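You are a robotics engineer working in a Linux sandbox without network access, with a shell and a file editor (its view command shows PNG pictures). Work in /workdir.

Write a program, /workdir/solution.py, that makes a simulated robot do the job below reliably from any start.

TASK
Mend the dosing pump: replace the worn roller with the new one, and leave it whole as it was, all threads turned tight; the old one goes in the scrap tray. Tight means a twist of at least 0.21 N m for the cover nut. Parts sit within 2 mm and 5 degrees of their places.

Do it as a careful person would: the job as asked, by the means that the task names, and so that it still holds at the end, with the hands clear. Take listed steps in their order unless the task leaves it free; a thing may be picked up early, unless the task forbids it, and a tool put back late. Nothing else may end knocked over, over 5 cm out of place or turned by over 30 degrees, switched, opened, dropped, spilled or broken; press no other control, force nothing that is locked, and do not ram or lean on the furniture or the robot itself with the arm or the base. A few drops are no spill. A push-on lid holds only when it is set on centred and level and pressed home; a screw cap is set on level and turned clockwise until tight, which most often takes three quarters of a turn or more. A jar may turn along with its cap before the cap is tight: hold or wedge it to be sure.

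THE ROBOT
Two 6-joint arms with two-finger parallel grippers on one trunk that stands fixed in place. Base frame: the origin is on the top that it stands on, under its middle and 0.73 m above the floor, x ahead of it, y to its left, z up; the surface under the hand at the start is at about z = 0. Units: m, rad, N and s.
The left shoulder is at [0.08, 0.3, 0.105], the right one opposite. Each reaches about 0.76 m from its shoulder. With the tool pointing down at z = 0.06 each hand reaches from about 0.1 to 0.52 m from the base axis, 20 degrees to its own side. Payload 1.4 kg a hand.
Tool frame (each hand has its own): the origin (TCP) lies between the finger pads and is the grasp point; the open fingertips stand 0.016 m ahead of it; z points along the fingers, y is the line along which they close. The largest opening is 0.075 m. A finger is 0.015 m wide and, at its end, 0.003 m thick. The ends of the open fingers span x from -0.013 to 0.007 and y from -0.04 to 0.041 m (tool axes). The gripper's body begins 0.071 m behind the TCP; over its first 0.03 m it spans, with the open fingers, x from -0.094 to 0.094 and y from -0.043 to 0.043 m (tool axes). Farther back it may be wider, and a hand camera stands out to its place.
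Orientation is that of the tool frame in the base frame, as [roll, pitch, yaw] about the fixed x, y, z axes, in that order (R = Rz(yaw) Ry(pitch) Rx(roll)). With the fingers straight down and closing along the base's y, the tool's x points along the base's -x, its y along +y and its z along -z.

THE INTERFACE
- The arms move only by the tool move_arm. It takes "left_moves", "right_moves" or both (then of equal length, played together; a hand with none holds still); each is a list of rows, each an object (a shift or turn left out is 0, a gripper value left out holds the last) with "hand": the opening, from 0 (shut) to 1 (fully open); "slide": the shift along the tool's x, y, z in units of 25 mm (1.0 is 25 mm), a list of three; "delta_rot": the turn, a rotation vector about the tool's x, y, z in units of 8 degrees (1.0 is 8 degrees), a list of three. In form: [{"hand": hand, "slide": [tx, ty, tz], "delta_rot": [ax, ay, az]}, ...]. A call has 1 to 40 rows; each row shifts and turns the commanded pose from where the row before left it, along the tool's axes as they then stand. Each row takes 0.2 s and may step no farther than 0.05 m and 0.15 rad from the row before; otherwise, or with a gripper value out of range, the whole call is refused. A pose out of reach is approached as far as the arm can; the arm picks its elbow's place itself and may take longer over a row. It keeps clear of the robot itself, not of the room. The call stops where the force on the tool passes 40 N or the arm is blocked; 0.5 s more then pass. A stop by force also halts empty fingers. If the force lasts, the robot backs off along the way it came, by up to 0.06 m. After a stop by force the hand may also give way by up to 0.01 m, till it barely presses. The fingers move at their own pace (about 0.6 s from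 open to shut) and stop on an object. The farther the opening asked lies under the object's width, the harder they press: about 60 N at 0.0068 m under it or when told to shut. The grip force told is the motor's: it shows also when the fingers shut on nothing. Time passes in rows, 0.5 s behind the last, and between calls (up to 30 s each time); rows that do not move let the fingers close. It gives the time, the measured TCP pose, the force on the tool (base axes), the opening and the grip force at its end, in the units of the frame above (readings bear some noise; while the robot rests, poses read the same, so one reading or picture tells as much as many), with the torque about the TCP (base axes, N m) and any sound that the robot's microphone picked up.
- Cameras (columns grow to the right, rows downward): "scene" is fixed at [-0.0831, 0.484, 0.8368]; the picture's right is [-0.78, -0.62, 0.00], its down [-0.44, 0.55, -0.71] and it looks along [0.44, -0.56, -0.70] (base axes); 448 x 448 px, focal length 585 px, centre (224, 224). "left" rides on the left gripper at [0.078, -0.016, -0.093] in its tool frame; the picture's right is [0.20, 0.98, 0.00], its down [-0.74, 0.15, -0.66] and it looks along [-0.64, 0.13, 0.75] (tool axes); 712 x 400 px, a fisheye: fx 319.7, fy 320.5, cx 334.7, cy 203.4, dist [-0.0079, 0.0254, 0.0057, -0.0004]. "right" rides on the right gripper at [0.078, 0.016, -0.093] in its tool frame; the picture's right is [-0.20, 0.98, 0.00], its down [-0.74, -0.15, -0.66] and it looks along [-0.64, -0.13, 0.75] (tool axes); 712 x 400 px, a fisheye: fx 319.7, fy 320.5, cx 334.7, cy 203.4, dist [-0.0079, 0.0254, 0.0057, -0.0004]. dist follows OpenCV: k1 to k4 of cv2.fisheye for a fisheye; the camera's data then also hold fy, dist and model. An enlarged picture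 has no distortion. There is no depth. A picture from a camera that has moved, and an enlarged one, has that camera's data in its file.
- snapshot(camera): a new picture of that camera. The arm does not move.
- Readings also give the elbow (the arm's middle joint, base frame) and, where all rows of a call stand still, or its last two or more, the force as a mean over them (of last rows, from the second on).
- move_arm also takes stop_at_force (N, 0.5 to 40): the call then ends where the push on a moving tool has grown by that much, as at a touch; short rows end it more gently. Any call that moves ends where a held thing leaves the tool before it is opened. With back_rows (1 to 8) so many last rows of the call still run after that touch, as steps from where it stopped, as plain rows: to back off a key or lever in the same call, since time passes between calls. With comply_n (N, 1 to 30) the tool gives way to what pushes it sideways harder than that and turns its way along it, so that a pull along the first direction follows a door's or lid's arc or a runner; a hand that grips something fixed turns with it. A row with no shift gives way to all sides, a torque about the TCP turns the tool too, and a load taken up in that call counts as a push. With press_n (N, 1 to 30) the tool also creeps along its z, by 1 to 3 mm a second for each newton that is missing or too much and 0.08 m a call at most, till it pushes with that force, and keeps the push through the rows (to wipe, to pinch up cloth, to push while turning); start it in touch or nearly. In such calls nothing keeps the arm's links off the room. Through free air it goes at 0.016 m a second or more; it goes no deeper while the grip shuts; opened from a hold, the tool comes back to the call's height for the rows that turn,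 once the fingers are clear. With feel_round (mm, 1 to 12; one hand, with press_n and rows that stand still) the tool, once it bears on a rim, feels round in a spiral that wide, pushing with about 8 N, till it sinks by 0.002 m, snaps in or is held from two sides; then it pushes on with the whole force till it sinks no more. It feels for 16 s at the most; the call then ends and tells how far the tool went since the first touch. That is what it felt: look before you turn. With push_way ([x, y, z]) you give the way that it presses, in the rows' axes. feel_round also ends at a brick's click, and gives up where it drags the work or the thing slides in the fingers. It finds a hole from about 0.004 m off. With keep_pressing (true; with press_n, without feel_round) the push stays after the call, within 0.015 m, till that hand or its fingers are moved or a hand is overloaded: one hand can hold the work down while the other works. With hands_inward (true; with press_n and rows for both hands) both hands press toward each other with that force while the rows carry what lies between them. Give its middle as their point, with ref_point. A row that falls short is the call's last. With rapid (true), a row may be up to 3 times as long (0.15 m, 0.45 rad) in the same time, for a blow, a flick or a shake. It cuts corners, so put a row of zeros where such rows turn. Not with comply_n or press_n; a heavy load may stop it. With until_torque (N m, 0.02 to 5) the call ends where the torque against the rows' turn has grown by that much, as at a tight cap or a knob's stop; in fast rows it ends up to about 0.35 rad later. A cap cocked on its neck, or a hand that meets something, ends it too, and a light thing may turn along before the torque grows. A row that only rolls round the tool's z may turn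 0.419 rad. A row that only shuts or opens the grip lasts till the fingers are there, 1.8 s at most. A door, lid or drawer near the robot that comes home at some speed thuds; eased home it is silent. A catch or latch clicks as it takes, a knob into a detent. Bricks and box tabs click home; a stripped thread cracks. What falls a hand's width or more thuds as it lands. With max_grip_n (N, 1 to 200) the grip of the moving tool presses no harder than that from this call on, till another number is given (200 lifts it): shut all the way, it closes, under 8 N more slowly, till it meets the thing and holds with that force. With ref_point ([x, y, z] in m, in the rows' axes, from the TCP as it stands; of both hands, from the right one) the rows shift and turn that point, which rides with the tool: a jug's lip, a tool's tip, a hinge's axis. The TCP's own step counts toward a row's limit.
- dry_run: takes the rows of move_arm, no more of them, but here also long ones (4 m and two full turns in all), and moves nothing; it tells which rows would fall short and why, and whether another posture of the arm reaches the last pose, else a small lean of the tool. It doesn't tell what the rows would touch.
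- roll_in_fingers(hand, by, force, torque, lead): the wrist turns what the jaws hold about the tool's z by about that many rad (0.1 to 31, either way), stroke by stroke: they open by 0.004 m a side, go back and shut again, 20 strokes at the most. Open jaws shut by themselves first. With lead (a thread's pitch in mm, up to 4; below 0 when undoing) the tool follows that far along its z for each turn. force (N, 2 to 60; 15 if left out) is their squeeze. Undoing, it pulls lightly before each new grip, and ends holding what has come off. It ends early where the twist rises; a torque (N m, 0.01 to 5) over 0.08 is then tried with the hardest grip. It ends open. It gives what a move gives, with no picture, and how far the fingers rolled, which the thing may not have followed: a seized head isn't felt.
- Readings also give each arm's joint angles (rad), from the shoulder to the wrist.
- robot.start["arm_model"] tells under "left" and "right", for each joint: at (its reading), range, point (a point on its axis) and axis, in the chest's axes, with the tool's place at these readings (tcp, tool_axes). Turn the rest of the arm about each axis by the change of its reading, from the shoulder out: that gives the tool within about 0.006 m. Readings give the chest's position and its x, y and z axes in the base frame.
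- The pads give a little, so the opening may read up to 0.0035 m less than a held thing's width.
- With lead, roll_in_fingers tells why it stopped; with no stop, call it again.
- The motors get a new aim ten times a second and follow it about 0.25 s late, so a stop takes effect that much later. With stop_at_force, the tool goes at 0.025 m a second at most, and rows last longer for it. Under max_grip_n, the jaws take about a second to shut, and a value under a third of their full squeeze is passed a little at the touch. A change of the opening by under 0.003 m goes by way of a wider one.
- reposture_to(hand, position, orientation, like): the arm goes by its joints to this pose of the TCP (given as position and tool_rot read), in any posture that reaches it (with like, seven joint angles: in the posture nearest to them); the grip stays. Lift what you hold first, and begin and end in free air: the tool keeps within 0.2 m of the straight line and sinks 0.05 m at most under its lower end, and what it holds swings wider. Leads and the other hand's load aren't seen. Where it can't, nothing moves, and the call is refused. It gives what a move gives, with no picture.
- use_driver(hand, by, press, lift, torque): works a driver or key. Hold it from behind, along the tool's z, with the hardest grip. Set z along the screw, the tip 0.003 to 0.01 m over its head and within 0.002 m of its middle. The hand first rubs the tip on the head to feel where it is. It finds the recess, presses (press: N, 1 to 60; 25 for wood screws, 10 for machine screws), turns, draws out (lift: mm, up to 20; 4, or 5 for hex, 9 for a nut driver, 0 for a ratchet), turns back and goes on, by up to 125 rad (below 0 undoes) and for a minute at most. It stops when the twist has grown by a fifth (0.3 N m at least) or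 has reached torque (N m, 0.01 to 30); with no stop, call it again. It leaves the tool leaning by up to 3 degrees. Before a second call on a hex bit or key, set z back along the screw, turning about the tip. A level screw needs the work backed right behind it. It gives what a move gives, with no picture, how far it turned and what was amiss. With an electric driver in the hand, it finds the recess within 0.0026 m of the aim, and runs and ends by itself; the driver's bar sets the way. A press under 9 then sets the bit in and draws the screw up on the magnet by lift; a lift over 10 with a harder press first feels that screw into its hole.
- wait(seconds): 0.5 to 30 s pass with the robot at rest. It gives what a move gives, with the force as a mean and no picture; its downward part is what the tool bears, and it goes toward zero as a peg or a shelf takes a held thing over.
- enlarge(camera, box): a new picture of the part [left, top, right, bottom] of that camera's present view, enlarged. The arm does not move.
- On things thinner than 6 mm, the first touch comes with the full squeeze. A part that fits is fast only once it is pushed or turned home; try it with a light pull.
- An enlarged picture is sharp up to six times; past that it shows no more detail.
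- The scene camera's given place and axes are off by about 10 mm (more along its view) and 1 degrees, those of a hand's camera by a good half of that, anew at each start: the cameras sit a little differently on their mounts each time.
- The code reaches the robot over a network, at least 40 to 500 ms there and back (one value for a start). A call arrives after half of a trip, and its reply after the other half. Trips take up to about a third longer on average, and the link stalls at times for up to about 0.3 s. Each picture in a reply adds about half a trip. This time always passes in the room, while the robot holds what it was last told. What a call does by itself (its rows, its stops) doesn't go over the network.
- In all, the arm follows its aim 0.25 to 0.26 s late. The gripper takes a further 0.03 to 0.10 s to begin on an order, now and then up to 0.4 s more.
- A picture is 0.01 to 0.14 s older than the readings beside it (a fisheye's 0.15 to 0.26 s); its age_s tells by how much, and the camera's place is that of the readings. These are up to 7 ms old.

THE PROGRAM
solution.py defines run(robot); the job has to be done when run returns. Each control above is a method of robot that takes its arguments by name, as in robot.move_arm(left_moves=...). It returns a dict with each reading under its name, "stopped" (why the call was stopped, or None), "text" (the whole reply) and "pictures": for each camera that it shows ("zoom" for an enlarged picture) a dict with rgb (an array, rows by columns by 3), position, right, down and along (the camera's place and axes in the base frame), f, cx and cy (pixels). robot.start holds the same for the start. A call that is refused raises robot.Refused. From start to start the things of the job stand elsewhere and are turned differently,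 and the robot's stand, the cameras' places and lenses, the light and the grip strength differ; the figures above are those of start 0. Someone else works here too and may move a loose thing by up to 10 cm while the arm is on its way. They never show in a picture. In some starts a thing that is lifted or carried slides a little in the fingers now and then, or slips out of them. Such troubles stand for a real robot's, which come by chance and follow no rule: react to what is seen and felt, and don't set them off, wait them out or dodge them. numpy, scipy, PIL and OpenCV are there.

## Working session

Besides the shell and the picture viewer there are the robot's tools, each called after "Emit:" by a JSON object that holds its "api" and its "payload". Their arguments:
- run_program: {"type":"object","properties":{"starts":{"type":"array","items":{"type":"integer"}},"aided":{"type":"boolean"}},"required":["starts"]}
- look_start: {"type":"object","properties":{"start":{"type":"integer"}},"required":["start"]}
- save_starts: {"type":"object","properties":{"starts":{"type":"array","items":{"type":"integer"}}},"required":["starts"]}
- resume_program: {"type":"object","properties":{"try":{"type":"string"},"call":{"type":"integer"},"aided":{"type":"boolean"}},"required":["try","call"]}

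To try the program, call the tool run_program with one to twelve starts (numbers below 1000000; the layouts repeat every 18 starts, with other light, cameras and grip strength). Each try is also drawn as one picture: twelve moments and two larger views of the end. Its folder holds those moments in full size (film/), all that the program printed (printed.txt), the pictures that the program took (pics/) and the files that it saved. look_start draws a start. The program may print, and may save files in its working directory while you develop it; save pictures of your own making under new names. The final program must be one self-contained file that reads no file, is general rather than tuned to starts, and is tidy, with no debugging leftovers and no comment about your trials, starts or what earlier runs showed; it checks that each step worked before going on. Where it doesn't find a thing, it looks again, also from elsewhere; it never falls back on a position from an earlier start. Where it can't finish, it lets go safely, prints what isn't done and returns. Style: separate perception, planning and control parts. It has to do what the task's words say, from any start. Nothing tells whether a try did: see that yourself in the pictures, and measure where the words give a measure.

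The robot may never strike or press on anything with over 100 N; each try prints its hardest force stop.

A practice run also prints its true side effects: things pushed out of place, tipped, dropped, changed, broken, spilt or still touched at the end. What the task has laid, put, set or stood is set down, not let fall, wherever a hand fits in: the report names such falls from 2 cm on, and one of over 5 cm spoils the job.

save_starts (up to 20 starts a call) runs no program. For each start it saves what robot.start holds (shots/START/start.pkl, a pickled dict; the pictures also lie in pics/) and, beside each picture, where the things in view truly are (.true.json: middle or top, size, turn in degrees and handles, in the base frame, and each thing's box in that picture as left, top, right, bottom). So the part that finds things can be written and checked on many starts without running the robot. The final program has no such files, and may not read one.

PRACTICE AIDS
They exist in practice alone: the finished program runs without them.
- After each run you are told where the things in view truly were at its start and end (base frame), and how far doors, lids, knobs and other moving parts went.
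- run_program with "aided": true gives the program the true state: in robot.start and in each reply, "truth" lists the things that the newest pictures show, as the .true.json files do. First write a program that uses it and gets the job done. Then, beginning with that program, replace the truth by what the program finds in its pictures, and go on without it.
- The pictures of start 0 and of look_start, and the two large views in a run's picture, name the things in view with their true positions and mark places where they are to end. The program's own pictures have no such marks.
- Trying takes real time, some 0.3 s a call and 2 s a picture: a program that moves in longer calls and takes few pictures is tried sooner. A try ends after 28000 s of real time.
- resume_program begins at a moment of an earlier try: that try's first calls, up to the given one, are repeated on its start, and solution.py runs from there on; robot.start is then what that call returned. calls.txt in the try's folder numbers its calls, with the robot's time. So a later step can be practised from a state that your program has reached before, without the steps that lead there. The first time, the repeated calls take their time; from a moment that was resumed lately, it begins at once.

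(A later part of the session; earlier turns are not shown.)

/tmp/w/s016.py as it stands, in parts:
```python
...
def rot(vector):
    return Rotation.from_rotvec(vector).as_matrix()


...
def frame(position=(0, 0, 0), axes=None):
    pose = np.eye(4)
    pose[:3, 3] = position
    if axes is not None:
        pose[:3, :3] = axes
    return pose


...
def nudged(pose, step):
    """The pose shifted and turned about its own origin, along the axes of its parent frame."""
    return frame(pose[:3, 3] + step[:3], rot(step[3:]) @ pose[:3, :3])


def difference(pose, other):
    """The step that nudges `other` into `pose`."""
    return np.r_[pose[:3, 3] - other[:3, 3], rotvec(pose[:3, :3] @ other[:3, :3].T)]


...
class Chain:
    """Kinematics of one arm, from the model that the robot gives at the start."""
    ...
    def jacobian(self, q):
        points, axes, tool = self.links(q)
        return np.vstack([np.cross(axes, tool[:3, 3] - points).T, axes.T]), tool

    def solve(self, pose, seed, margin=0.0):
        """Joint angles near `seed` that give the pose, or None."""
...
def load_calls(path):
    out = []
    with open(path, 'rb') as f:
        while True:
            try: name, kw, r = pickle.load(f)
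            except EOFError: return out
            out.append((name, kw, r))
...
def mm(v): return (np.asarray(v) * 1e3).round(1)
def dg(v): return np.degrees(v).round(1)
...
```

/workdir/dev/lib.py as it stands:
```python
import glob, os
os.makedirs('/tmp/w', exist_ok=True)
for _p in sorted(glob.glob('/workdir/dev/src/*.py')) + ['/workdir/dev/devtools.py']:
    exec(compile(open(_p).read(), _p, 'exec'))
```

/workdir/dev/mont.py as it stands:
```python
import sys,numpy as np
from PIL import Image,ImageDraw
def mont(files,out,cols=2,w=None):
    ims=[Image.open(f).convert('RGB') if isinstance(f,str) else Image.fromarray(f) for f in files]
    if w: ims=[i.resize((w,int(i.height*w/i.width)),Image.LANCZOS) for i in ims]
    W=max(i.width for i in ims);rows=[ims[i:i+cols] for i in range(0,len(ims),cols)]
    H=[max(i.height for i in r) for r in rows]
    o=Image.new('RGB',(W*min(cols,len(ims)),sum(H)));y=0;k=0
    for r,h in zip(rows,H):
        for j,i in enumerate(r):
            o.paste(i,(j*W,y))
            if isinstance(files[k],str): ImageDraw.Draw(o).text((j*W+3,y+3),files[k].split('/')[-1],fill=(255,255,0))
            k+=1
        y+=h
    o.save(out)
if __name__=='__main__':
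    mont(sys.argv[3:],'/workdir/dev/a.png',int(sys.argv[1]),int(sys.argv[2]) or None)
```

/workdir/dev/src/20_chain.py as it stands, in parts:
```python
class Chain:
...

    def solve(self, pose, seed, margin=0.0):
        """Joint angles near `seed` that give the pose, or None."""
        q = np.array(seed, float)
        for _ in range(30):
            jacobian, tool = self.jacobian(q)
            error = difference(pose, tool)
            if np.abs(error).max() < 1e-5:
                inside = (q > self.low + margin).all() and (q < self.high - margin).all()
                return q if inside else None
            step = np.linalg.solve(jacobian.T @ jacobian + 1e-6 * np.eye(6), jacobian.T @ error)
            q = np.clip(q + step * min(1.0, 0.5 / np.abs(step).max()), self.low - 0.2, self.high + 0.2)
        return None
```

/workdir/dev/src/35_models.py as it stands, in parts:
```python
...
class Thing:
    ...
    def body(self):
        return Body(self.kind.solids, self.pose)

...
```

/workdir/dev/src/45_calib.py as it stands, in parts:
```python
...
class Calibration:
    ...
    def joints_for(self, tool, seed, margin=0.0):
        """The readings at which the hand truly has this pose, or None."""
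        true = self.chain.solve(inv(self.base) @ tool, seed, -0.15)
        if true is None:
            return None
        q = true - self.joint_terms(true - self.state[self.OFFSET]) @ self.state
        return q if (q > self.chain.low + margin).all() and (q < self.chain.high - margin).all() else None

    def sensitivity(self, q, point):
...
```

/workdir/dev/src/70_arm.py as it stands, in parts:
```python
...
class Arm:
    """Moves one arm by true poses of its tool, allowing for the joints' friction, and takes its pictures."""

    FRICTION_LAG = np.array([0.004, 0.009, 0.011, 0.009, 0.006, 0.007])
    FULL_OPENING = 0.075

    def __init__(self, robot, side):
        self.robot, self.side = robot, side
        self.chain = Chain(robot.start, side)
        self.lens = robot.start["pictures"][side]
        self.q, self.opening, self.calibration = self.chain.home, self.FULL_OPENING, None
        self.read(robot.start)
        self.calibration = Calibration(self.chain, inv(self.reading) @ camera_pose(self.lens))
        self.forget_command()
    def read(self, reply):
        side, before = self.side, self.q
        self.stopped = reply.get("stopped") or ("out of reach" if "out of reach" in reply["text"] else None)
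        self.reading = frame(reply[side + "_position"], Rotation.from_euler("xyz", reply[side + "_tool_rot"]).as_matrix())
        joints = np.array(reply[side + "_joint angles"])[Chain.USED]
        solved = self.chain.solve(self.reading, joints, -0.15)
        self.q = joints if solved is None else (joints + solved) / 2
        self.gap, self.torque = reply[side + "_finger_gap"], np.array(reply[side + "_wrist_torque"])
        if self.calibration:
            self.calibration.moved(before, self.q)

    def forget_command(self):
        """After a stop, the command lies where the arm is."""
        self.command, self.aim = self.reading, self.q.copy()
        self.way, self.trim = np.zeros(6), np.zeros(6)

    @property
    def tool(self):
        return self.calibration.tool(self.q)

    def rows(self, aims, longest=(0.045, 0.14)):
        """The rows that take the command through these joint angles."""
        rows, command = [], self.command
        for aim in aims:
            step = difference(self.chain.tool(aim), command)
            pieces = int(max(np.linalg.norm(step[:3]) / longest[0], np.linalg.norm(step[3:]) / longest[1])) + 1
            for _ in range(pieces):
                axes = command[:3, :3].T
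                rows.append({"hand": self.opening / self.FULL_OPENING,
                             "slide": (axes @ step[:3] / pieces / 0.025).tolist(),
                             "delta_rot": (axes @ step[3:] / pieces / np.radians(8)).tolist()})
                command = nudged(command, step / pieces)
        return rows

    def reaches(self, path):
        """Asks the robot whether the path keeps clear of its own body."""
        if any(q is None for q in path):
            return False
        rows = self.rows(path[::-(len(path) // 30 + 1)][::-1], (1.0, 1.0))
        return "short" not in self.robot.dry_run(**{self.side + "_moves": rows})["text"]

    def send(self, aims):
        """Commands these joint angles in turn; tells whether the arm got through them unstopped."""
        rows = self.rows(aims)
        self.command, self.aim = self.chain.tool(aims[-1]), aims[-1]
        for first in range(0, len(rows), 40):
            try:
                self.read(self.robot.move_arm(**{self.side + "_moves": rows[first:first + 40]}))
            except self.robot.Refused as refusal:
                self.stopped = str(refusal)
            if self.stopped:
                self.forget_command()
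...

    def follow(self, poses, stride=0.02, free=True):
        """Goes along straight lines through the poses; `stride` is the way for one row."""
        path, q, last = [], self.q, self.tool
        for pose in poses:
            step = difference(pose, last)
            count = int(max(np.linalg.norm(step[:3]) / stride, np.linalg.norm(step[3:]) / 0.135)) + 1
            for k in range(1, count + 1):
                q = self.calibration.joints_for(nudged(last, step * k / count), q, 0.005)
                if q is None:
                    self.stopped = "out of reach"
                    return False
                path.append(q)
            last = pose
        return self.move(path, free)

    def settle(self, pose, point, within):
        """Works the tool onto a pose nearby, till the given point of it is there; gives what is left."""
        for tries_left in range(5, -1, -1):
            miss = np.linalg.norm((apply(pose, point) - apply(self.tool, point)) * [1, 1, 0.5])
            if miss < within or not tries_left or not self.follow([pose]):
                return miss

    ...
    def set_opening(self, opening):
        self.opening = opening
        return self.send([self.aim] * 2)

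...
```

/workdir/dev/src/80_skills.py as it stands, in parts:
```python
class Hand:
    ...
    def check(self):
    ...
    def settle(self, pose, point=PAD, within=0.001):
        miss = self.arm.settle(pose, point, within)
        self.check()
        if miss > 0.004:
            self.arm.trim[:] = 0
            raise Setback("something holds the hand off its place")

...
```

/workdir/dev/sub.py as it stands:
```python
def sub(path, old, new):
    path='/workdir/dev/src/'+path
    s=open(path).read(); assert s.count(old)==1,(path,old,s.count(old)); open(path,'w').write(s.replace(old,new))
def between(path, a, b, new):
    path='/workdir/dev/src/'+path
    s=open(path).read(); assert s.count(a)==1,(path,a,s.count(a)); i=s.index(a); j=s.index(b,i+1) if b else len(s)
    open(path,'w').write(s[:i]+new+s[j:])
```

```bash
cd /workdir/runs; cut -c1-220 021_start40/log.txt | awk '$1>=160 && $1<=200' | grep -v "see_pump.*True\|stops so far"; echo; cut -c1-220 021_start33/log.txt | awk '$1>=295 && $1<=335' | grep -v "see_pump.*True\|stops so far"
```

```text
 161  press z 4.0 depth 4.0 -> 5.7 off [1.2 0.9] F [1.0, 3.7, 9.8] T [-0.18  0.    0.  ] gap 14.9 at [-140.7  195.7   21.7] yaw 138.5 tilt 0.7 | err [-0.7  5.7  5.7] true yaw -12.0 tilt 1
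 161  > release
 165  see_again worn roller True score 0.92 n 98 moved [0.9 0.9 5.9] [ 1.   0.3 -0. ] at [-139.8  196.6   21.9] yaw 138.6 tilt 0.0 | err [0.2 6.6 5.9] true yaw -12.0 tilt 0
 165 > rise
 167 find scrap tray no fit at [-127.1  217.2   14. ] yaw 108.8 tilt 0.0 | err [ 1.9 13.2  0. ] true yaw 108.0 tilt 0
 167 STEP 6 24
 167 > search new roller
 167 > reach_for new roller
 167  > search new roller
 170  see_again new roller False score 0.00 n 0 moved [-0. -0. -0.] [-0. -0.  0.] unknown true [ 24. 135.  12.] tilt 0
 170  ! the new roller is not where it was
 170 PRINT Setback: the new roller is not where it was.
 170 > rise
 171 > search new roller
 174  find_on_post new roller False no fit unknown true [ 24. 135.  12.] tilt 0
 174  find new roller score 0.91 n 96 moved [ 0.4  0.7 -0.1] [-0. -0. -0.] at [ 24.6 136.2  11.9] yaw 0.8 tilt 0.0 | err [ 0.6  1.2 -0.1] true yaw 114.0 tilt 0
 174 > reach_for new roller
 174  > search new roller
 177  see_again new roller True score 0.93 n 97 moved [-0.1  0.4  1.4] [0.3 0.  0. ] at [ 24.5 136.5  13.3] yaw 0.9 tilt 0.0 | err [0.5 1.5 1.3] true yaw 114.0 tilt 0
 177  settle miss [-1.7  1.1 -1.4] [ 0.3 -0.2  0.5] head 45.0
 179  see_again new roller True score 0.89 n 93 moved [-0.5  0.8 -0.1] [0.3 0.  0. ] at [ 24.  137.3  13.2] yaw 0.9 tilt 0.0 | err [-0.   2.3  1.2] true yaw 114.0 tilt 0
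 182  settle miss [ 0.2  0.8 -0.8] [ 0.1 -0.   0.4] head 45.0
 183 shut new roller F [0.9, 0.7, 2.2] T [-0.07 -0.02 -0.04] gap 13.9 pitch 10.1
 183 > lift
 185  see_load True score 0.95 n 59 moved [-0.1 -0.   0.7] [ 0.5 -0.3 -0. ] at [ 25.6 137.7  34.6] yaw 0.8 tilt 0.2 | err [-0.4  0.7  2.6] true yaw 114.0 tilt 0
 185 > fit
 185  > thread_on
 185   > go_over
 188   see_load True score 0.89 n 55 moved [-0.1  0.   0.1] [-0.1 -0.1 -0. ] at [-19.4  -0.9 112.7] yaw -45.3 tilt 0.2 | err [-0.4  0.1  0.7] true yaw 68.0 tilt 0
 188   settle miss [ 0.6 -1.   0.2] [-0.2 -0.1 -0.3] head -0.5
 190   see_load True score 0.97 n 60 moved [ 0.2 -0.  -0.3] [-0.   0.2  0. ] at [-19.7  -1.   95.9] yaw -45.3 tilt 0.2 | err [-0.7 -0.   0.9] true yaw 68.0 tilt 0
 191   settle miss [ 0.6  0.1 -0.9] [ 0.1 -0.  -0.1] head -0.5
 192   press z 81.0 depth 8.0 -> -10.8 off [-1.   0.2] F [2.0, 1.4, 2.4] T [-0.02  0.13  0.  ] gap 13.9 at [-21.    0.2  82.2] yaw -44.8 tilt 0.1 | err [-1.   0.2  0.2] true yaw 68.0 tilt 0
 193  press z 49.0 depth 4.0 -> 0.2 off [-0.4  0.7] F [0.0, 1.6, 8.5] T [-0.13 -0.01 -0.03] gap 13.9 at [-20.5   0.7  61.2] yaw -44.4 tilt 0.1 | err [-0.5  0.7  0.2] true yaw 69.0 tilt 0
 193  > release
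 197  see_seated new roller 0.2 score 0.88 n 71 moved [0.1 0.1 0.2] [-0. -0. -0.]
 197 STEP 7 29
 197 > search rotor disc
 197 > reach_for rotor disc
 197  > search rotor disc
 200  see_again rotor disc True score 0.95 n 184 moved [-0.2 -1.5  0. ] [ 0.5  0.2 -0.1] at [-142.3   70.5   12.1] yaw 71.7 tilt 0.0 | err [-1.3  4.5  3.1] true yaw -78.0 tilt 0
 200  settle miss [ 0.1  0.1 -0. ] [-0.1 -0.   0.2] head 70.8

 295   settle miss [-0.3  0.3  0.2] [0.  0.  0.2] head 0.2
 296   press z 121.0 depth 8.0 -> -5.9 off [ 0.2 -0.1] F [4.5, 4.2, 4.7] T [-0.17  0.11  0.07] gap 25.0 at [  0.2  -0.1 123.1] yaw 60.1 tilt 0.1 | err [ 0.2 -0.1  0.1] true yaw 158.0 tilt 0
 297  press z 115.0 depth 4.0 -> -0.1 off [ 0.2 -0. ] F [5.0, 5.0, 6.0] T [-0.37  0.23  0.09] gap 25.0 at [  0.2  -0.  122.9] yaw 60.1 tilt 0.1 | err [ 0.2 -0.  -0.1] true yaw 158.0 tilt 0
 297  > release
 301  see_seated cover nut 7.0 score 0.79 n 95 moved [-0.5 -0.4  1. ] [-0.  -0.2  0. ]
 301 > screw
 301  > reach_for cover nut
 301   > search cover nut
 304   see_seated cover nut 7.0 score 0.82 n 97 moved [-0.3 -0.7  0. ] [ 0.2 -0.1 -0. ]
 304   see_again cover nut True  at [  0.   0. 124.] yaw 60.0 tilt 0.0 | err [0. 0. 1.] true yaw 158.0 tilt 0
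 309   ! something holds the hand off its place
 309  ! something holds the hand off its place
 309 PRINT Setback: something holds the hand off its place.
 309 > rise
 309 > search cover nut
 309 > screw
 309  > reach_for cover nut
 309   > search cover nut
 312   see_seated cover nut 6.7 score 0.76 n 92 moved [-0.2 -0.5 -0.3] [ 0.2 -0.1 -0. ]
 312   see_again cover nut True  at [  0.    0.  123.7] yaw 60.0 tilt 0.0 | err [0.  0.  0.7] true yaw 158.0 tilt 0
 315   settle miss [ 1.2  1.5 -2.9] [ 0.3 -0.2  0. ] head 75.4
 317   see_seated cover nut 6.3 score 0.79 n 95 moved [-0.2 -0.4 -0.4] [ 0.2 -0.1 -0. ]
 317   see_again cover nut True  at [  0.    0.  123.3] yaw 60.0 tilt 0.0 | err [0.  0.  0.3] true yaw 158.0 tilt 0
 321   settle miss [-0.4 -0.2  0.2] [0.1 0.  0. ] head 75.4
 322  swing bias 0.0 miss [ 0.9 -2.3  0.6] head 143.1 -0.5 F [2.3, 1.8, -0.1] T [-0.04  0.   -0.03] gap 38.1
 323  settle miss [ 0.2 -1.1  0.4] [-0.1  0.   0.1] head 143.5
 324  shut cover nut F [2.7, 2.3, 0.9] T [-0.09  0.1  -0.02] gap 25.8 pitch 0.1
 325  swing bias -1.0 miss [ 0.3 -0.6  0.7] head 136.5 0.1 F [-1.1, -4.7, -0.4] T [-0.12  0.21  0.02] gap 25.8
 326  swing bias -1.0 miss [-0.5 -0.3  0.9] head 115.2 0.3 F [-3.9, -5.5, -0.3] T [ 0.19 -0.12  0.04] gap 25.7
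 327  swing bias -1.0 miss [-0.2 -1.1  0.8] head 93.9 0.4 F [-2.6, -4.5, -0.9] T [0.09 0.   0.04] gap 25.7
 328  swing bias -1.0 miss [-0.  -0.4  0.8] head 72.5 0.4 F [-0.2, 0.0, -0.2] T [0.03 0.15 0.05] gap 25.7
 329  swing bias -1.0 miss [-0.6  0.4  0.9] head 51.2 0.5 F [2.5, 1.8, 2.8] T [0.18 0.05 0.1 ] gap 25.5
 330  swing bias -1.0 miss [-0.1  0.   1.1] head 29.5 0.3 F [3.7, 3.9, 4.1] T [-0.07  0.27  0.04] gap 25.5
 331  swing bias -1.0 miss [-0.3 -0.2  0.7] head 8.4 0.5 F [2.5, 3.0, 3.1] T [ 0.02 -0.14  0.03] gap 25.3
 332  swing bias -1.0 miss [-0.5  0.2  0.4] head -13.2 0.4 F [3.6, 3.3, 3.0] T [ 0.1  -0.09  0.08] gap 25.3
 333  swing bias -1.0 miss [-0.6  0.2  0.2] head -34.6 0.4 F [4.0, 2.8, 1.9] T [-0.1   0.03  0.05] gap 25.3
 334  swing bias -1.0 miss [-0.6  0.1  0.1] head -55.8 0.6 F [2.5, 3.1, 1.8] T [-0.16 -0.08  0.05] gap 25.2
 335  swing bias 0.0 miss [-0.7  0.2  0. ] head -55.8 0.0 F [-2.1, -0.6, -0.3] T [-0.06 -0.16 -0.08] gap 25.2
```

```bash
cd /workdir/dev; cat t13.py; python3 t13.py 021_start36 0 600 | awk 'NR%9==0' | cut -c1-170
```

```text
exec(open('/workdir/dev/lib.py').read())
import sys
run,a,b=sys.argv[1],int(sys.argv[2]),int(sys.argv[3])
C=load_calls(f'/workdir/runs/{run}/calls.pkl')
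ch=Chain(C[0][2],'right')
def rd(r): return frame(r['right_position'],Rotation.from_euler('xyz',r['right_tool_rot']).as_matrix())
cmd=rd(C[0][2]); q=ch.home
for i,(n,kw,r) in enumerate(C):
    if n!='move_arm': continue
    for row in kw['right_moves']:
        cmd=cmd@frame(np.array(row['slide'])*.025,rot(np.array(row['delta_rot'])*np.radians(8)))
    q=np.array(r['right_joint angles'])[Chain.USED]
    qc=ch.solve(cmd,q,-.3)
    x=[l for l in r['text'].split('\n') if not l.startswith(('left_', 'right_', 't:', 'chest', 'right joints','truth'))]
    if a<=i<=b: print(i,len(kw['right_moves']),'q',q,'cmd-q',None if qc is None else ((qc-q)*1e3).round(0),'d',mm(cmd[:3,3]-rd(r)[:3,3]),'F',r['right_wrist_force'],x)
    if r.get('stopped') or 'out of reach' in r['text']: cmd=rd(r)
19 15 q [0.719 0.375 1.333 1.408 1.84  1.353] cmd-q [  4.  12. -13.  12.   7.   9.] d [ 0.4  0.4 -0.9] F [-2.8, -3.9, -1.8] []
28 25 q [ 0.712  0.389  1.316  1.426  1.333 -1.436] cmd-q [ -6.  -3.  -9.   9. -14.  -6.] d [-0.1 -0.1  3.5] F [-2.2, -1.0, -3.3] []
37 2 q [ 0.71   0.384  1.314  1.426  1.328 -1.44 ] cmd-q [ -8. -17.  24. -14.  -9.  -7.] d [-0.2 -2.3  0.1] F [2.8, 3.1, 2.5] []
46 2 q [0.721 0.382 1.321 1.426 1.84  1.358] cmd-q [  0. -14.  22.   4.  -1.   4.] d [-4.8 -3.9 -0.7] F [1.1, 1.5, 0.7] []
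55 24 q [ 0.712  0.389  1.309  1.433  1.33  -1.438] cmd-q [ -8. -12.  -1.   6. -13.  -6.] d [-1.  -1.8  4.2] F [-5.8, -1.5, -4.7] []
64 2 q [ 0.71   0.384  1.312  1.428  1.326 -1.438] cmd-q [ -8. -26.  28. -13. -10. -11.] d [-1.2 -3.5  1.9] F [1.0, 3.7, 1.8] []
73 2 q [ 0.709  0.389  1.299  1.44   1.328 -1.438] cmd-q [ -6. -38.  44. -25. -11. -10.] d [-2.6 -3.2  2.1] F [3.4, 4.0, 3.3] []
82 2 q [0.719 0.382 1.297 1.435 1.84  1.354] cmd-q [  4. -20.  24. -15. -10.  -1.] d [-3.6  0.2  0.6] F [-2.3, -2.7, -2.0] []
91 24 q [ 0.71   0.386  1.3    1.44   1.333 -1.435] cmd-q [ -5. -15.  10.   7. -18.  -8.] d [-3.3 -1.8  2.9] F [-5.1, -3.0, -2.1] []
100 24 q [ 0.709  0.384  1.295  1.443  1.321 -1.436] cmd-q [ -3. -18.  14.   5.  -7.  -9.] d [-3.7 -2.7  2.8] F [-4.7, -2.7, 0.0] []
109 2 q [ 0.705  0.377  1.311  1.436  1.323 -1.442] cmd-q [ -2. -29.  31. -16.  -7.  -3.] d [-3.1 -1.8  2.2] F [0.5, 1.2, 1.0] []
121 3 q [ 0.318  0.086  2.152  0.705  1.585 -0.042] cmd-q [ -7.  -8.  32. -16. -12.  -8.] d [-6.1 -2.3 -5.6] F [-0.7, 0.9, 5.8] []
134 2 q [ 0.712  0.218  1.618  0.984  1.548 -0.124] cmd-q [  7. -38.  18. -17. -10.  11.] d [-3.5  2.7  8.4] F [-0.1, -0.2, -2.0] []
147 11 q [ 0.703  0.157  1.496  1.243  1.569 -0.058] cmd-q [  9. -10.  11.   7.  -2.   4.] d [-5.5 -1.1  0.1] F [-3.1, -3.3, -2.1] []
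160 11 q [ 0.716  0.319  1.325  1.274  1.491 -0.379] cmd-q [  8. -16.  20.  -2. -11.   9.] d [-6.7  0.5 -0.4] F [-3.2, -3.9, -3.3] []
176 9 q [0.787 0.215 1.768 0.93  1.819 0.7  ] cmd-q [ 10. -13.  31. -13.  10.  11.] d [-5.1 -2.2 -4. ] F [1.2, -0.1, 1.2] []
191 7 q [ 0.922  0.901  0.726  1.115  1.585 -0.021] cmd-q [  2. -35.  72. -30.   4.   5.] d [-4.4 -4.1 -2.2] F [-4.6, -6.0, -1.3] []
205 6 q [1.075 0.559 1.391 1.051 1.59  0.021] cmd-q [ 10. -51.  28.  -8.  -3.  16.] d [-6.3 -0.1 12.1] F [0.7, 0.1, -2.0] []
218 2 q [0.724 0.339 1.466 1.234 1.693 0.665] cmd-q [  3. -43.  49. -25.  -2.   8.] d [-5.1 -3.   1.9] F [2.6, 1.2, 0.4] []
228 3 q [0.721 0.325 1.497 1.199 1.686 0.66 ] cmd-q [ -0. -28.  63. -36.  -7.  -4.] d [-6.1 -3.9 -6.5] F [2.8, 3.0, 5.6] []
239 2 q [0.721 0.328 1.475 1.227 1.688 0.665] cmd-q [ -2. -40.  50. -11. -11.  -2.] d [-8.1 -6.2  0.6] F [0.9, 1.5, 1.1] []
251 7 q [ 1.136  0.136  2.075  0.696  1.567 -0.08 ] cmd-q [ 17. -14.  33. -18.   8.  17.] d [-6.3 -3.7 -3.6] F [1.0, -0.9, 1.9] []
265 2 q [ 0.707  0.326  1.346  1.251  1.487 -0.387] cmd-q [ -2. -49.  45. -22.  -9.  -5.] d [-5.3 -3.5  4.8] F [3.5, 3.3, 1.7] []
275 2 q [ 0.71   0.314  1.426  1.182  1.485 -0.391] cmd-q [  1. -48.  43. -18.   2.   4.] d [-4.9 -4.3  5.2] F [3.1, 3.9, 1.8] []
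285 10 q [ 0.71   0.316  1.356  1.237  1.489 -0.4  ] cmd-q [  2. -23.  28.  -2.   2.  -2.] d [-4.7 -4.1  0.5] F [-3.6, -2.1, -2.2] []
300 24 q [ 0.693  0.302  1.201  1.347  1.532 -0.14 ] cmd-q [  2. -52.  41. -25.  -9.  -6.] d [-5.4 -2.1  7.5] F [3.8, 1.9, 1.5] []
311 2 q [ 0.707  0.237  1.489  1.107  1.543 -0.126] cmd-q [  4. -47.  37.  -9.   2.  -0.] d [-6.8 -4.3  5.7] F [2.4, 1.9, -0.6] []
321 2 q [ 0.707  0.232  1.552  1.045  1.545 -0.127] cmd-q [  1. -47.  15.  -3.  -8.  -3.] d [-3.8 -1.5 12.3] F [0.3, -0.5, -2.7] []
333 7 q [0.304 0.284 1.923 0.965 1.581 0.035] cmd-q [-13. -17.  43. -24.  -7. -17.] d [-6.2 -5.5 -4.6] F [-0.1, 0.2, 1.9] []
346 2 q [0.585 0.379 1.29  1.494 1.552 1.576] cmd-q [ -3. -45.  51. -26. -13. -11.] d [-6.  -3.4  3.1] F [2.7, 1.6, 3.0] []
357 2 q [0.583 0.372 1.306 1.484 1.553 1.573] cmd-q [ -5. -36.  42.  -4.   4.  -9.] d [-6.7 -7.5  1.5] F [2.2, 0.7, 1.2] []
368 2 q [0.593 0.377 1.302 1.491 1.553 1.58 ] cmd-q [  1. -44.  46. -10.  -4.   1.] d [-8.  -4.4  3.5] F [1.0, -0.3, -0.5] []
379 2 q [0.586 0.367 1.311 1.475 1.552 1.578] cmd-q [  4. -39.  48. -18.  -3.  -5.] d [-7.2 -3.   0.8] F [1.6, 0.7, 1.5] []
391 2 q [0.583 0.374 1.302 1.485 1.553 1.576] cmd-q [-10. -43.  48.  -9.  -7. -10.] d [-6.6 -7.3  2.7] F [0.9, 0.6, -0.3] []
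401 3 q [0.586 0.368 1.326 1.461 1.552 1.574] cmd-q [ -0. -42.  75. -48. -12.  -3.] d [-6.1 -2.  -4.2] F [4.3, 3.2, 6.4] []
414 4 q [ 0.709  0.321  1.396  1.19   1.553 -0.131] cmd-q [  8. -52.  54. -25.   3. -10.] d [-6.7 -3.2  4.1] F [3.1, 1.9, 1.8] []
424 2 q [ 0.705  0.389  1.293  1.443  1.318 -1.447] cmd-q [ -5. -45.  48.  -8.  -7.  -9.] d [-6.7 -6.7  3.4] F [0.6, 1.3, -0.3] []
433 4 q [0.714 0.386 1.299 1.442 1.826 1.342] cmd-q [  9. -25.  26. -14.   9.   9.] d [-3.6 -0.6  1.9] F [-2.8, -5.6, 0.1] []
442 2 q [ 0.707  0.389  1.29   1.449  1.318 -1.442] cmd-q [ -2. -45.  53. -18.  -6.  -4.] d [-6.2 -5.   2.8] F [2.0, 1.8, 0.3] []
451 2 q [0.716 0.384 1.302 1.438 1.829 1.34 ] cmd-q [  8. -31.  38. -20.   7.   7.] d [-4.  -1.6  0.8] F [-1.4, -2.6, 0.6] []
460 2 q [ 0.709  0.375  1.311  1.408  1.326 -1.314] cmd-q [  4. -44.  57. -41.   3.   7.] d [-3.8 -1.8  0.5] F [3.8, 1.5, 3.5] []
469 2 q [0.717 0.384 1.299 1.442 1.831 1.342] cmd-q [  6. -41.  48. -34.   6.   8.] d [-3.1 -1.5  1.8] F [0.8, 0.9, 2.1] []
478 5 q [ 0.709  0.349  1.354  1.306  1.374 -0.923] cmd-q [  3. -49.  61. -43.   3.   5.] d [-4.2 -2.7  1.4] F [3.8, 1.8, 2.7] []
487 25 q [ 0.705  0.387  1.292  1.431  1.319 -1.44 ] cmd-q [ -0. -26.  35.  -5. -10. -12.] d [-6.3 -3.3  0.8] F [-4.4, -2.9, -2.6] []
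496 4 q [ 0.71   0.314  1.412  1.19   1.538 -0.176] cmd-q [  8. -45.  53. -37.   8.  10.] d [-4.6 -1.7  1.2] F [2.7, 1.6, 3.0] []
505 2 q [ 0.705  0.386  1.307  1.435  1.319 -1.442] cmd-q [ -3. -43.  44.  -8. -11. -11.] d [-7.1 -5.2  3.4] F [-0.9, 0.3, 0.0] []
514 2 q [0.716 0.387 1.306 1.435 1.829 1.335] cmd-q [  9. -45.  48. -30.   6.   9.] d [-4.9 -1.   3.5] F [-0.9, -1.0, -0.3] []
523 4 q [ 0.709  0.323  1.401  1.222  1.445 -0.55 ] cmd-q [  5. -44.  53. -36.   4.  11.] d [-4.6 -1.9  1.9] F [4.1, 2.2, 3.5] []
532 2 q [ 0.703  0.393  1.293  1.429  1.318 -1.442] cmd-q [ -3. -51.  62. -22.  -6.   5.] d [-7.2 -6.8  2. ] F [1.8, 2.2, 2.2] []
541 5 q [ 0.71   0.319  1.419  1.182  1.536 -0.182] cmd-q [  7. -50.  52. -29.   9.  16.] d [-5.8 -2.8  4.1] F [0.7, -1.8, -0.3] []
550 2 q [ 0.703  0.394  1.306  1.431  1.318 -1.442] cmd-q [  1. -52.  52. -13.  -8.   7.] d [-8.7 -5.3  5. ] F [-0.6, -0.4, -0.6] []
559 4 q [0.712 0.319 1.417 1.189 1.635 0.199] cmd-q [ 10. -36.  31. -16.  10.   8.] d [-4.7 -1.3  4.4] F [-2.1, -4.4, 0.3] []
568 2 q [ 0.705  0.394  1.293  1.426  1.319 -1.442] cmd-q [ -3. -52.  67. -27. -11.  -6.] d [-7.5 -5.4  1.7] F [1.9, 1.3, 1.8] []
579 2 q [ 0.712  0.332  1.358  1.225  1.557 -0.129] cmd-q [ 10. -58.  53.  -5.   5.   3.] d [-11.4  -6.4   5.6] F [3.5, 1.7, -0.3] []
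591 2 q [ 0.709  0.342  1.34   1.237  1.555 -0.129] cmd-q [  2. -63.  59. -20.   3.   5.] d [-7.8 -5.8  6.6] F [3.9, 3.2, 2.2] []
```

```bash
cd /workdir/dev; cat > t15.py <<'E'
exec(open('/workdir/dev/lib.py').read())
import sys
for run in sys.argv[1:]:
    C=load_calls(f'/workdir/runs/{run}/calls.pkl')
    ch=Chain(C[0][2],'right')
    def rd(r): return frame(r['right_position'],Rotation.from_euler('xyz',r['right_tool_rot']).as_matrix())
    cmd=rd(C[0][2]); q=ch.home; D=[]
    for i,(n,kw,r) in enumerate(C):
        if n!='move_arm': continue
        for row in kw['right_moves']:
            cmd=cmd@frame(np.array(row['slide'])*.025,rot(np.array(row['delta_rot'])*np.radians(8)))
        D.append(np.r_[mm(cmd[:3,3]-rd(r)[:3,3]), dg(difference(cmd,rd(r))[3:])])
        if r.get('stopped') or 'out of reach' in r['text']: cmd=rd(r)
    D=np.array(D)
    print(run,' '.join(str(np.median(d[:,:3],0).round(0).astype(int)) for d in np.array_split(D,7)))
print(ch.low,ch.high)
E
python3 t15.py $(cd ../runs; ls -d 021_* 020_*)
```

```text
020_start14 [-1  0  4] [ 1 -1  5] [ 3 -1  2] [ 4 -2  5] [ 4 -3  6] [ 4 -4  7] [ 6 -4  6]
020_start16 [0 0 4] [0 3 3] [-1  3 -2] [-1  3 -2] [-2  2 -3] [ 0  1 -1] [ 1  0 -3]
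020_start18 [-2 -1  1] [-4 -2  1] [-4 -2  1] [-4 -1  2] [-4 -1 -4] [-5 -1 -2] [-6 -1 -1]
020_start21 [2 0 1] [4 0 1] [ 3 -1  0] [ 4 -1  0] [ 5 -2  2] [ 5 -1  2] [6 0 2]
020_start22 [0 0 1] [-2 -2 -1] [-1 -1 -3] [-1 -1 -1] [-1 -1 -1] [-2  1 -2] [-2  0 -2]
020_start24 [ 1 -1  2] [ 1 -2  2] [ 0 -2 -1] [ 0 -3  0] [ 0 -3  2] [ 0 -4  1] [-2 -4  1]
020_start25 [ 0 -1  2] [ 1 -3  2] [ 0 -2 -1] [-1 -2  4] [-1 -2  4] [ 0 -4  4] [ 1 -5  3]
020_start26 [0 0 2] [-2  2  1] [-1  1  0] [-1  2  2] [-3  1  1] [-4  2  2] [-4  2  0]
020_start27 [1 1 3] [3 1 2] [4 0 0] [4 1 1] [4 0 4] [4 0 4] [4 1 3]
020_start29 [0 0 3] [1 0 1] [2 1 0] [3 2 1] [4 0 1] [5 1 2] [6 1 3]
021_start30 [0 0 4] [ 2 -1  4] [ 2 -1  4] [ 2 -1  4] [ 2 -3  3] [ 2 -3  3] [ 4 -3  4]
021_start31 [-1  1  0] [-1  2  1] [0 3 2] [0 4 1] [2 4 0] [2 4 3] [3 4 2]
021_start32 [ 0 -1  4] [ 0 -1  3] [ 1  1 -1] [2 2 1] [2 0 0] [ 2 -1  3] [ 4 -1  3]
021_start33 [1 1 4] [2 2 4] [1 1 1] [1 0 3] [3 1 5] [3 0 6] [2 0 6]
021_start34 [ 0 -1  4] [-1 -2  8] [-2 -2  3] [-2 -1  3] [-3 -3  4] [-3 -2  1] [-3 -3  5]
021_start35 [1 0 2] [5 0 1] [ 4  0 -3] [2 1 1] [1 1 5] [1 1 4] [0 2 6]
021_start36 [-1 -2  2] [-5 -2  0] [-5 -4  1] [-5 -4  2] [-5 -3  2] [-5 -3  2] [-8 -4  6]
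021_start37 [0 0 4] [1 0 4] [2 0 6] [3 0 6] [4 1 3] [2 1 4] [2 1 5]
021_start38 [0 0 2] [-1  2  2] [-1  2  1] [-1  1  1] [-1  2  2] [0 2 2] [-1  3  3]
021_start39 [1 0 3] [2 1 3] [ 1  0 -2] [1 1 3] [1 0 3] [3 0 3] [4 1 2]
021_start40 [-1 -1  2] [-2 -3  1] [-2 -3 -4] [-2 -3  1] [-1 -2  2] [-2 -3  1] [-2 -4  2]
021_start41 [ 1 -1  4] [2 0 4] [ 1  0 -1] [1 0 0] [1 0 1] [ 1 -2  0] [ 0 -3 -2]
[-2.5831 -1.5359  0.0349 -1.5359  0.0349 -2.0595] [3.0194 2.0595 3.0543 1.5359 3.1067 2.0595]
```

```bash
cd /workdir/dev; cat > t16.py <<'E'
exec(open('/workdir/dev/lib.py').read())
import sys
LAG=Arm.FRICTION_LAG
data=[]
for run in sys.argv[1:]:
    C=load_calls(f'/workdir/runs/{run}/calls.pkl')
    ch=Chain(C[0][2],'right')
    def rd(r): return frame(r['right_position'],Rotation.from_euler('xyz',r['right_tool_rot']).as_matrix())
    cmd=rd(C[0][2]); q=ch.home; qc=q.copy(); play=q.copy(); S=[]
    for i,(n,kw,r) in enumerate(C):
        if n!='move_arm': continue
        c0=cmd
        for row in kw['right_moves']:
            cmd=cmd@frame(np.array(row['slide'])*.025,rot(np.array(row['delta_rot'])*np.radians(8)))
        q0=q; q=ch.solve(rd(r),np.array(r['right_joint angles'])[Chain.USED],-.3)
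        qc=ch.solve(cmd,q,-.3)
        S.append((i,q0,q,qc,r['right_finger_gap'],len(kw['right_moves']),bool(r.get('stopped'))))
        if r.get('stopped') or 'out of reach' in r['text']: cmd=rd(r)
    data.append((ch,S))
def ev(gj,gc):
    E=[]
    for ch,S in data:
        tj=np.zeros(6); tc=np.zeros(6); last=None
        for i,q0,q,qc,gap,n,stop in S:
            if stop: tj=np.zeros(6); tc=np.zeros(6); continue
            if qc is None or (0.024<gap<0.0268): continue
            J=ch.jacobian(q)[0]
            way=np.clip((q-q0)/.002,-1,1)
            if np.abs(q-q0).max()<.004: continue
            e=qc-q-way*LAG-tj-np.linalg.solve(J,tc)
            if np.abs(q-q0).max()<.3: E.append((J@e)[:3])
            tj=tj+gj*e; tc=tc+gc*(J@e)
    E=np.array(E)*1e3
    return np.median(np.abs(E),0).round(2),np.sqrt((E**2).mean(0)).round(2),len(E)
for g in ((.4,0),(.2,0),(0,.4),(0,.2),(0,.1),(.2,.2),(.1,.1),(.3,.1)): print(g,ev(*g))
E
python3 t16.py $(cd ../runs; ls -d 021_start3[0-6] 020_start1*)
```

```text
(0.4, 0) (array([1.09, 1.01, 1.88]), array([1.78, 1.71, 3.25]), 1176)
(0.2, 0) (array([1.14, 1.06, 1.93]), array([1.79, 1.73, 3.2 ]), 1176)
(0, 0.4) (array([1.11, 0.98, 1.89]), array([1.75, 1.67, 3.26]), 1176)
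(0, 0.2) (array([1.12, 0.98, 1.92]), array([1.74, 1.65, 3.22]), 1176)
(0, 0.1) (array([1.11, 0.99, 2.05]), array([1.78, 1.66, 3.24]), 1176)
(0.2, 0.2) (array([1.09, 0.95, 1.87]), array([1.75, 1.66, 3.25]), 1176)
(0.1, 0.1) (array([1.1 , 1.  , 1.91]), array([1.74, 1.65, 3.2 ]), 1176)
(0.3, 0.1) (array([1.1 , 0.99, 1.88]), array([1.76, 1.68, 3.25]), 1176)
```

```bash
cd /workdir/dev; cat > /tmp/e.py <<'E'
from sub import *
between('70_arm.py','    def forget_command(self):','    def follow(self','''    def forget_command(self):
        """After a stop, the command lies where the arm is."""
        self.command, self.way, self.trim = self.reading, np.zeros(6), np.zeros(6)

    @property
    def tool(self):
        return self.calibration.tool(self.q)

    def command_for(self, q):
        return nudged(self.chain.tool(np.clip(q, self.chain.low + 0.002, self.chain.high - 0.002)), self.trim)

    def rows(self, commands, longest=(0.045, 0.14)):
        """The rows that take the command through these poses."""
        rows, command = [], self.command
        for goal in commands:
            step = difference(goal, command)
            pieces = int(max(np.linalg.norm(step[:3]) / longest[0], np.linalg.norm(step[3:]) / longest[1])) + 1
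            for _ in range(pieces):
                axes = command[:3, :3].T
                rows.append({"hand": self.opening / self.FULL_OPENING,
                             "slide": (axes @ step[:3] / pieces / 0.025).tolist(),
                             "delta_rot": (axes @ step[3:] / pieces / np.radians(8)).tolist()})
                command = nudged(command, step / pieces)
        return rows

    def reaches(self, path):
        """Asks the robot whether the path keeps clear of its own body."""
        if any(q is None for q in path):
            return False
        rows = self.rows([self.command_for(q) for q in path[::-(len(path) // 30 + 1)][::-1]], (1.0, 1.0))
        return "short" not in self.robot.dry_run(**{self.side + "_moves": rows})["text"]

    def send(self, commands):
        """Commands these poses in turn; tells whether the arm got through them unstopped."""
        rows, self.command = self.rows(commands), commands[-1]
        for first in range(0, len(rows), 40):
            try:
                self.read(self.robot.move_arm(**{self.side + "_moves": rows[first:first + 40]}))
            except self.robot.Refused as refusal:
                self.stopped = str(refusal)
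            if self.stopped:
                self.forget_command()
                return False
        return True

    def move(self, path, free=True):
        """Goes along joint angles, leading each joint by its friction. In free air it learns what is left over."""
        commands, before = [], self.q
        for q in path:
            self.way = np.clip(self.way + (q - before) / 0.002, -1, 1)
            commands.append(self.command_for(q + self.way * self.FRICTION_LAG))
            before = q
        done = self.send(commands + commands[-1:])
        if done and free:
            miss = difference(self.chain.tool(path[-1]), self.chain.tool(self.q))
            self.trim = np.clip(self.trim + 0.4 * miss, -self.MOST_TRIM, self.MOST_TRIM)
        return done

''')
sub('70_arm.py','    FULL_OPENING = 0.075\n','    MOST_TRIM = np.repeat([0.025, 0.07], 3)\n    FULL_OPENING = 0.075\n')
sub('70_arm.py','self.send([self.aim] * 2)','self.send([self.command] * 2)')
sub('80_skills.py','''        miss = self.arm.settle(pose, point, within)
        self.check()
        if miss > 0.004:
            self.arm.trim[:] = 0
''','''        trim, miss = self.arm.trim, self.arm.settle(pose, point, within)
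        self.check()
        if miss > 0.004:
            self.arm.trim = trim
''')
sub('45_calib.py','''        return q if (q > self.chain.low + margin).all() and (q < self.chain.high - margin).all() else None
''','''        return q if self.chain.allows(q, margin) and self.chain.allows(true, 2 * margin) else None
''')
sub('20_chain.py','''                inside = (q > self.low + margin).all() and (q < self.high - margin).all()
                return q if inside else None
''','''                return q
''')
sub('20_chain.py','''    def solve(self, pose, seed, margin=0.0):
''','''    def allows(self, q, margin):
        return (q > self.low + margin).all() and (q < self.high - margin).all()

    def solve(self, pose, seed):
''')
sub('45_calib.py','seed, -0.15)','seed)')
sub('70_arm.py','joints, -0.15)','joints)')
E
PYTHONPATH=. python3 /tmp/e.py; grep -n "solve(" src/*.py | grep -v linalg; grep -n "\.aim\|trim" src/*.py trace.py; cut -c1-200 ../runs/021_start31/log.txt | head -60; ls ../runs/021_start31/ov | head -20
```

```text
src/20_chain.py:37:    def solve(self, pose, seed):
src/45_calib.py:51:        true = self.chain.solve(inv(self.base) @ tool, seed)
src/70_arm.py:29:        solved = self.chain.solve(self.reading, joints)
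src/70_arm.py:37:        self.command, self.way, self.trim = self.reading, np.zeros(6), np.zeros(6)
src/70_arm.py:44:        return nudged(self.chain.tool(np.clip(q, self.chain.low + 0.002, self.chain.high - 0.002)), self.trim)
src/70_arm.py:90:            self.trim = np.clip(self.trim + 0.4 * miss, -self.MOST_TRIM, self.MOST_TRIM)
src/80_skills.py:32:        trim, miss = self.arm.trim, self.arm.settle(pose, point, within)
src/80_skills.py:35:            self.arm.trim = trim
   0 STEP 0 0
   2 see_fingers True score 1.00 n 141 moved [-3.   1.8  1.2] [ 0.6  0.1 -0.1]
   5 find_pump False score 0.14 n 81 moved [ 14.1  35.4 -30.8] [0.2 0.6 0. ]
   8 find_pump False score 0.22 n 131 moved [ 45.1  34.1 -36.7] [-1.7 -4.4 -0. ]
  11 find_pump False score 0.37 n 160 moved [11.4 26.5 -2. ] [ 0.5 -0.1  0. ]
  14 find_pump False no fit
  16    reply: stopped in row 10 (right hand): the arm was blocked; the commanded pose is now the measured one ['the right forearm leant on something, up to 13 N', 'stops so far: 1', 'stopped in row 1
  16 PRINT Setback: the arm stopped: stopped in row 10 (right hand): the arm was blocked; the commanded pose is now the measured one.
  16 > rise
  17 see_fingers True score 1.00 n 145 moved [-0. -0.  0.] [-0.1 -0.  -0. ]
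  19    reply: None ['stops so far: 1']
  20 find_pump False score 0.12 n 51 moved [-1.9 -2.5  0.8] [-1.2  1.4  0. ]
  22    reply: None ['stops so far: 1']
  23 find_pump False score 0.23 n 138 moved [ 46.8  50.  -50.3] [ 2.  -3.2 -0. ]
  25    reply: None ['stops so far: 1']
  26 find_pump False score 0.24 n 142 moved [ 25.8  22.6 -28.9] [-2.  -3.7  0. ]
  28    reply: None ['stops so far: 1']
  29 find_pump False score 0.33 n 183 moved [ 3.1  6.  -3.8] [1.1 0.9 0. ]
  31    reply: None ['stops so far: 1']
  32 find_pump False score 0.14 n 81 moved [ 0.5 -1.2  1. ] [-1.2  0.1 -0. ]
  34    reply: None ['stops so far: 1']
  35 find_pump False score 0.28 n 165 moved [ 0.4  0.8 -2.2] [0.1 0.4 0. ]
  37    reply: None ['stops so far: 1']
  38 find_pump False no fit
  40    reply: None ['stops so far: 1']
  41 find_pump False score 0.18 n 103 moved [ 0.9  1.5 -1.6] [-0.8  0.  -0. ]
  41 PRINT Setback: the pump was not found.
  41 > rise
  42 see_fingers True score 0.97 n 140 moved [-0.  0. -0.] [ 0.  0. -0.]
  44    reply: None ['stops so far: 1']
  45 find_pump False score 0.13 n 67 moved [ 3.7  9.7 -2. ] [-0.1  1.7  0. ]
  47    reply: None ['stops so far: 1']
  48 find_pump False score 0.16 n 95 moved [ 25.4  22.6 -29.1] [ 2.2 -1.2 -0. ]
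  50    reply: None ['stops so far: 1']
  51 find_pump True score 0.78 n 501 moved [ 0.1 -0.   0.1] [0.1 0.  1.7]
  51 see_pump True score 0.78 n 499 moved [-0. -0.  0.] [-0.  0.  0.]
  51 find new roller no fit unknown true [  10. -125.   12.] tilt 0
  51 find scrap tray no fit unknown true [-105.  189.   14.] tilt 0
  51 STEP 1 17
  52    reply: None ['stops so far: 1']
  53 see_pump True score 0.79 n 562 moved [-2.3  1.6 -1.2] [-0.   0.1  0.1]
  53 find new roller score 0.88 n 92 moved [ 0.7  0.3 -0.1] [-0.1 -0.2  0. ] at [   9.4 -125.7   11.9] yaw -1.8 tilt 0.0 | err [-0.6 -0.7 -0.1] true yaw -131.0 tilt 0
  53 find scrap tray no fit at [-105.6  189.8   14. ] yaw -1.8 tilt 0.0 | err [-0.6  0.8  0. ] true yaw 177.0 tilt 0
  54    reply: None ['stops so far: 1']
  55 see_pump True score 0.76 n 534 moved [0.1 1.5 1.3] [ 0.2 -0.1  0.2]
  56    reply: None ['stops so far: 1']
  57 see_pump True score 0.74 n 516 moved [-3.3  1.  -1.7] [-0.   0.4  0.2]
  58    reply: None ['stops so far: 1']
  59 see_pump True score 0.77 n 533 moved [-0.  -0.1  0.2] [ 0.  -0.  -0.1]
  59 > search new roller
  59 > search scrap tray
  59 STEP 2 19
  59 > unscrew
  59  > reach_for cover nut
  59   > search cover nut
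  61      reply: None ['stops so far: 1']
  62   see_pump cover nut True score 0.68 n 397 moved [-0.  -0.7 -0.4] [-0.  0. -0.]
  62   see_seated cover nut 0.4 score 0.75 n 95 moved [-0.3 -0.2  0.4] [ 0.2 -0.3 -0. ]
  62   see_again cover nut True  at [  0.    0.  117.4] yaw 0.0 tilt 0.0 | err [0.  0.  0.4] true yaw -90.0 tilt 0
  62   settle miss [-1.5  1.5 -0. ] [-0.   0.   0.2] head 31.8
005_findpump.jpg
008_findpump.jpg
011_findpump.jpg
014_findpump.jpg
020_findpump.jpg
023_findpump.jpg
026_findpump.jpg
029_findpump.jpg
032_findpump.jpg
035_findpump.jpg
038_findpump.jpg
041_findpump.jpg
045_findpump.jpg
048_findpump.jpg
051_findpump.jpg
053_find.jpg
062_seated.jpg
064_seated.jpg
189_load.jpg
192_load.jpg
```

```bash
cd /workdir/dev; python3 mont.py 3 440 ../runs/021_start31/ov/0{05,08,11,20,23,51}_findpump.jpg
```

```text
(no output)
```

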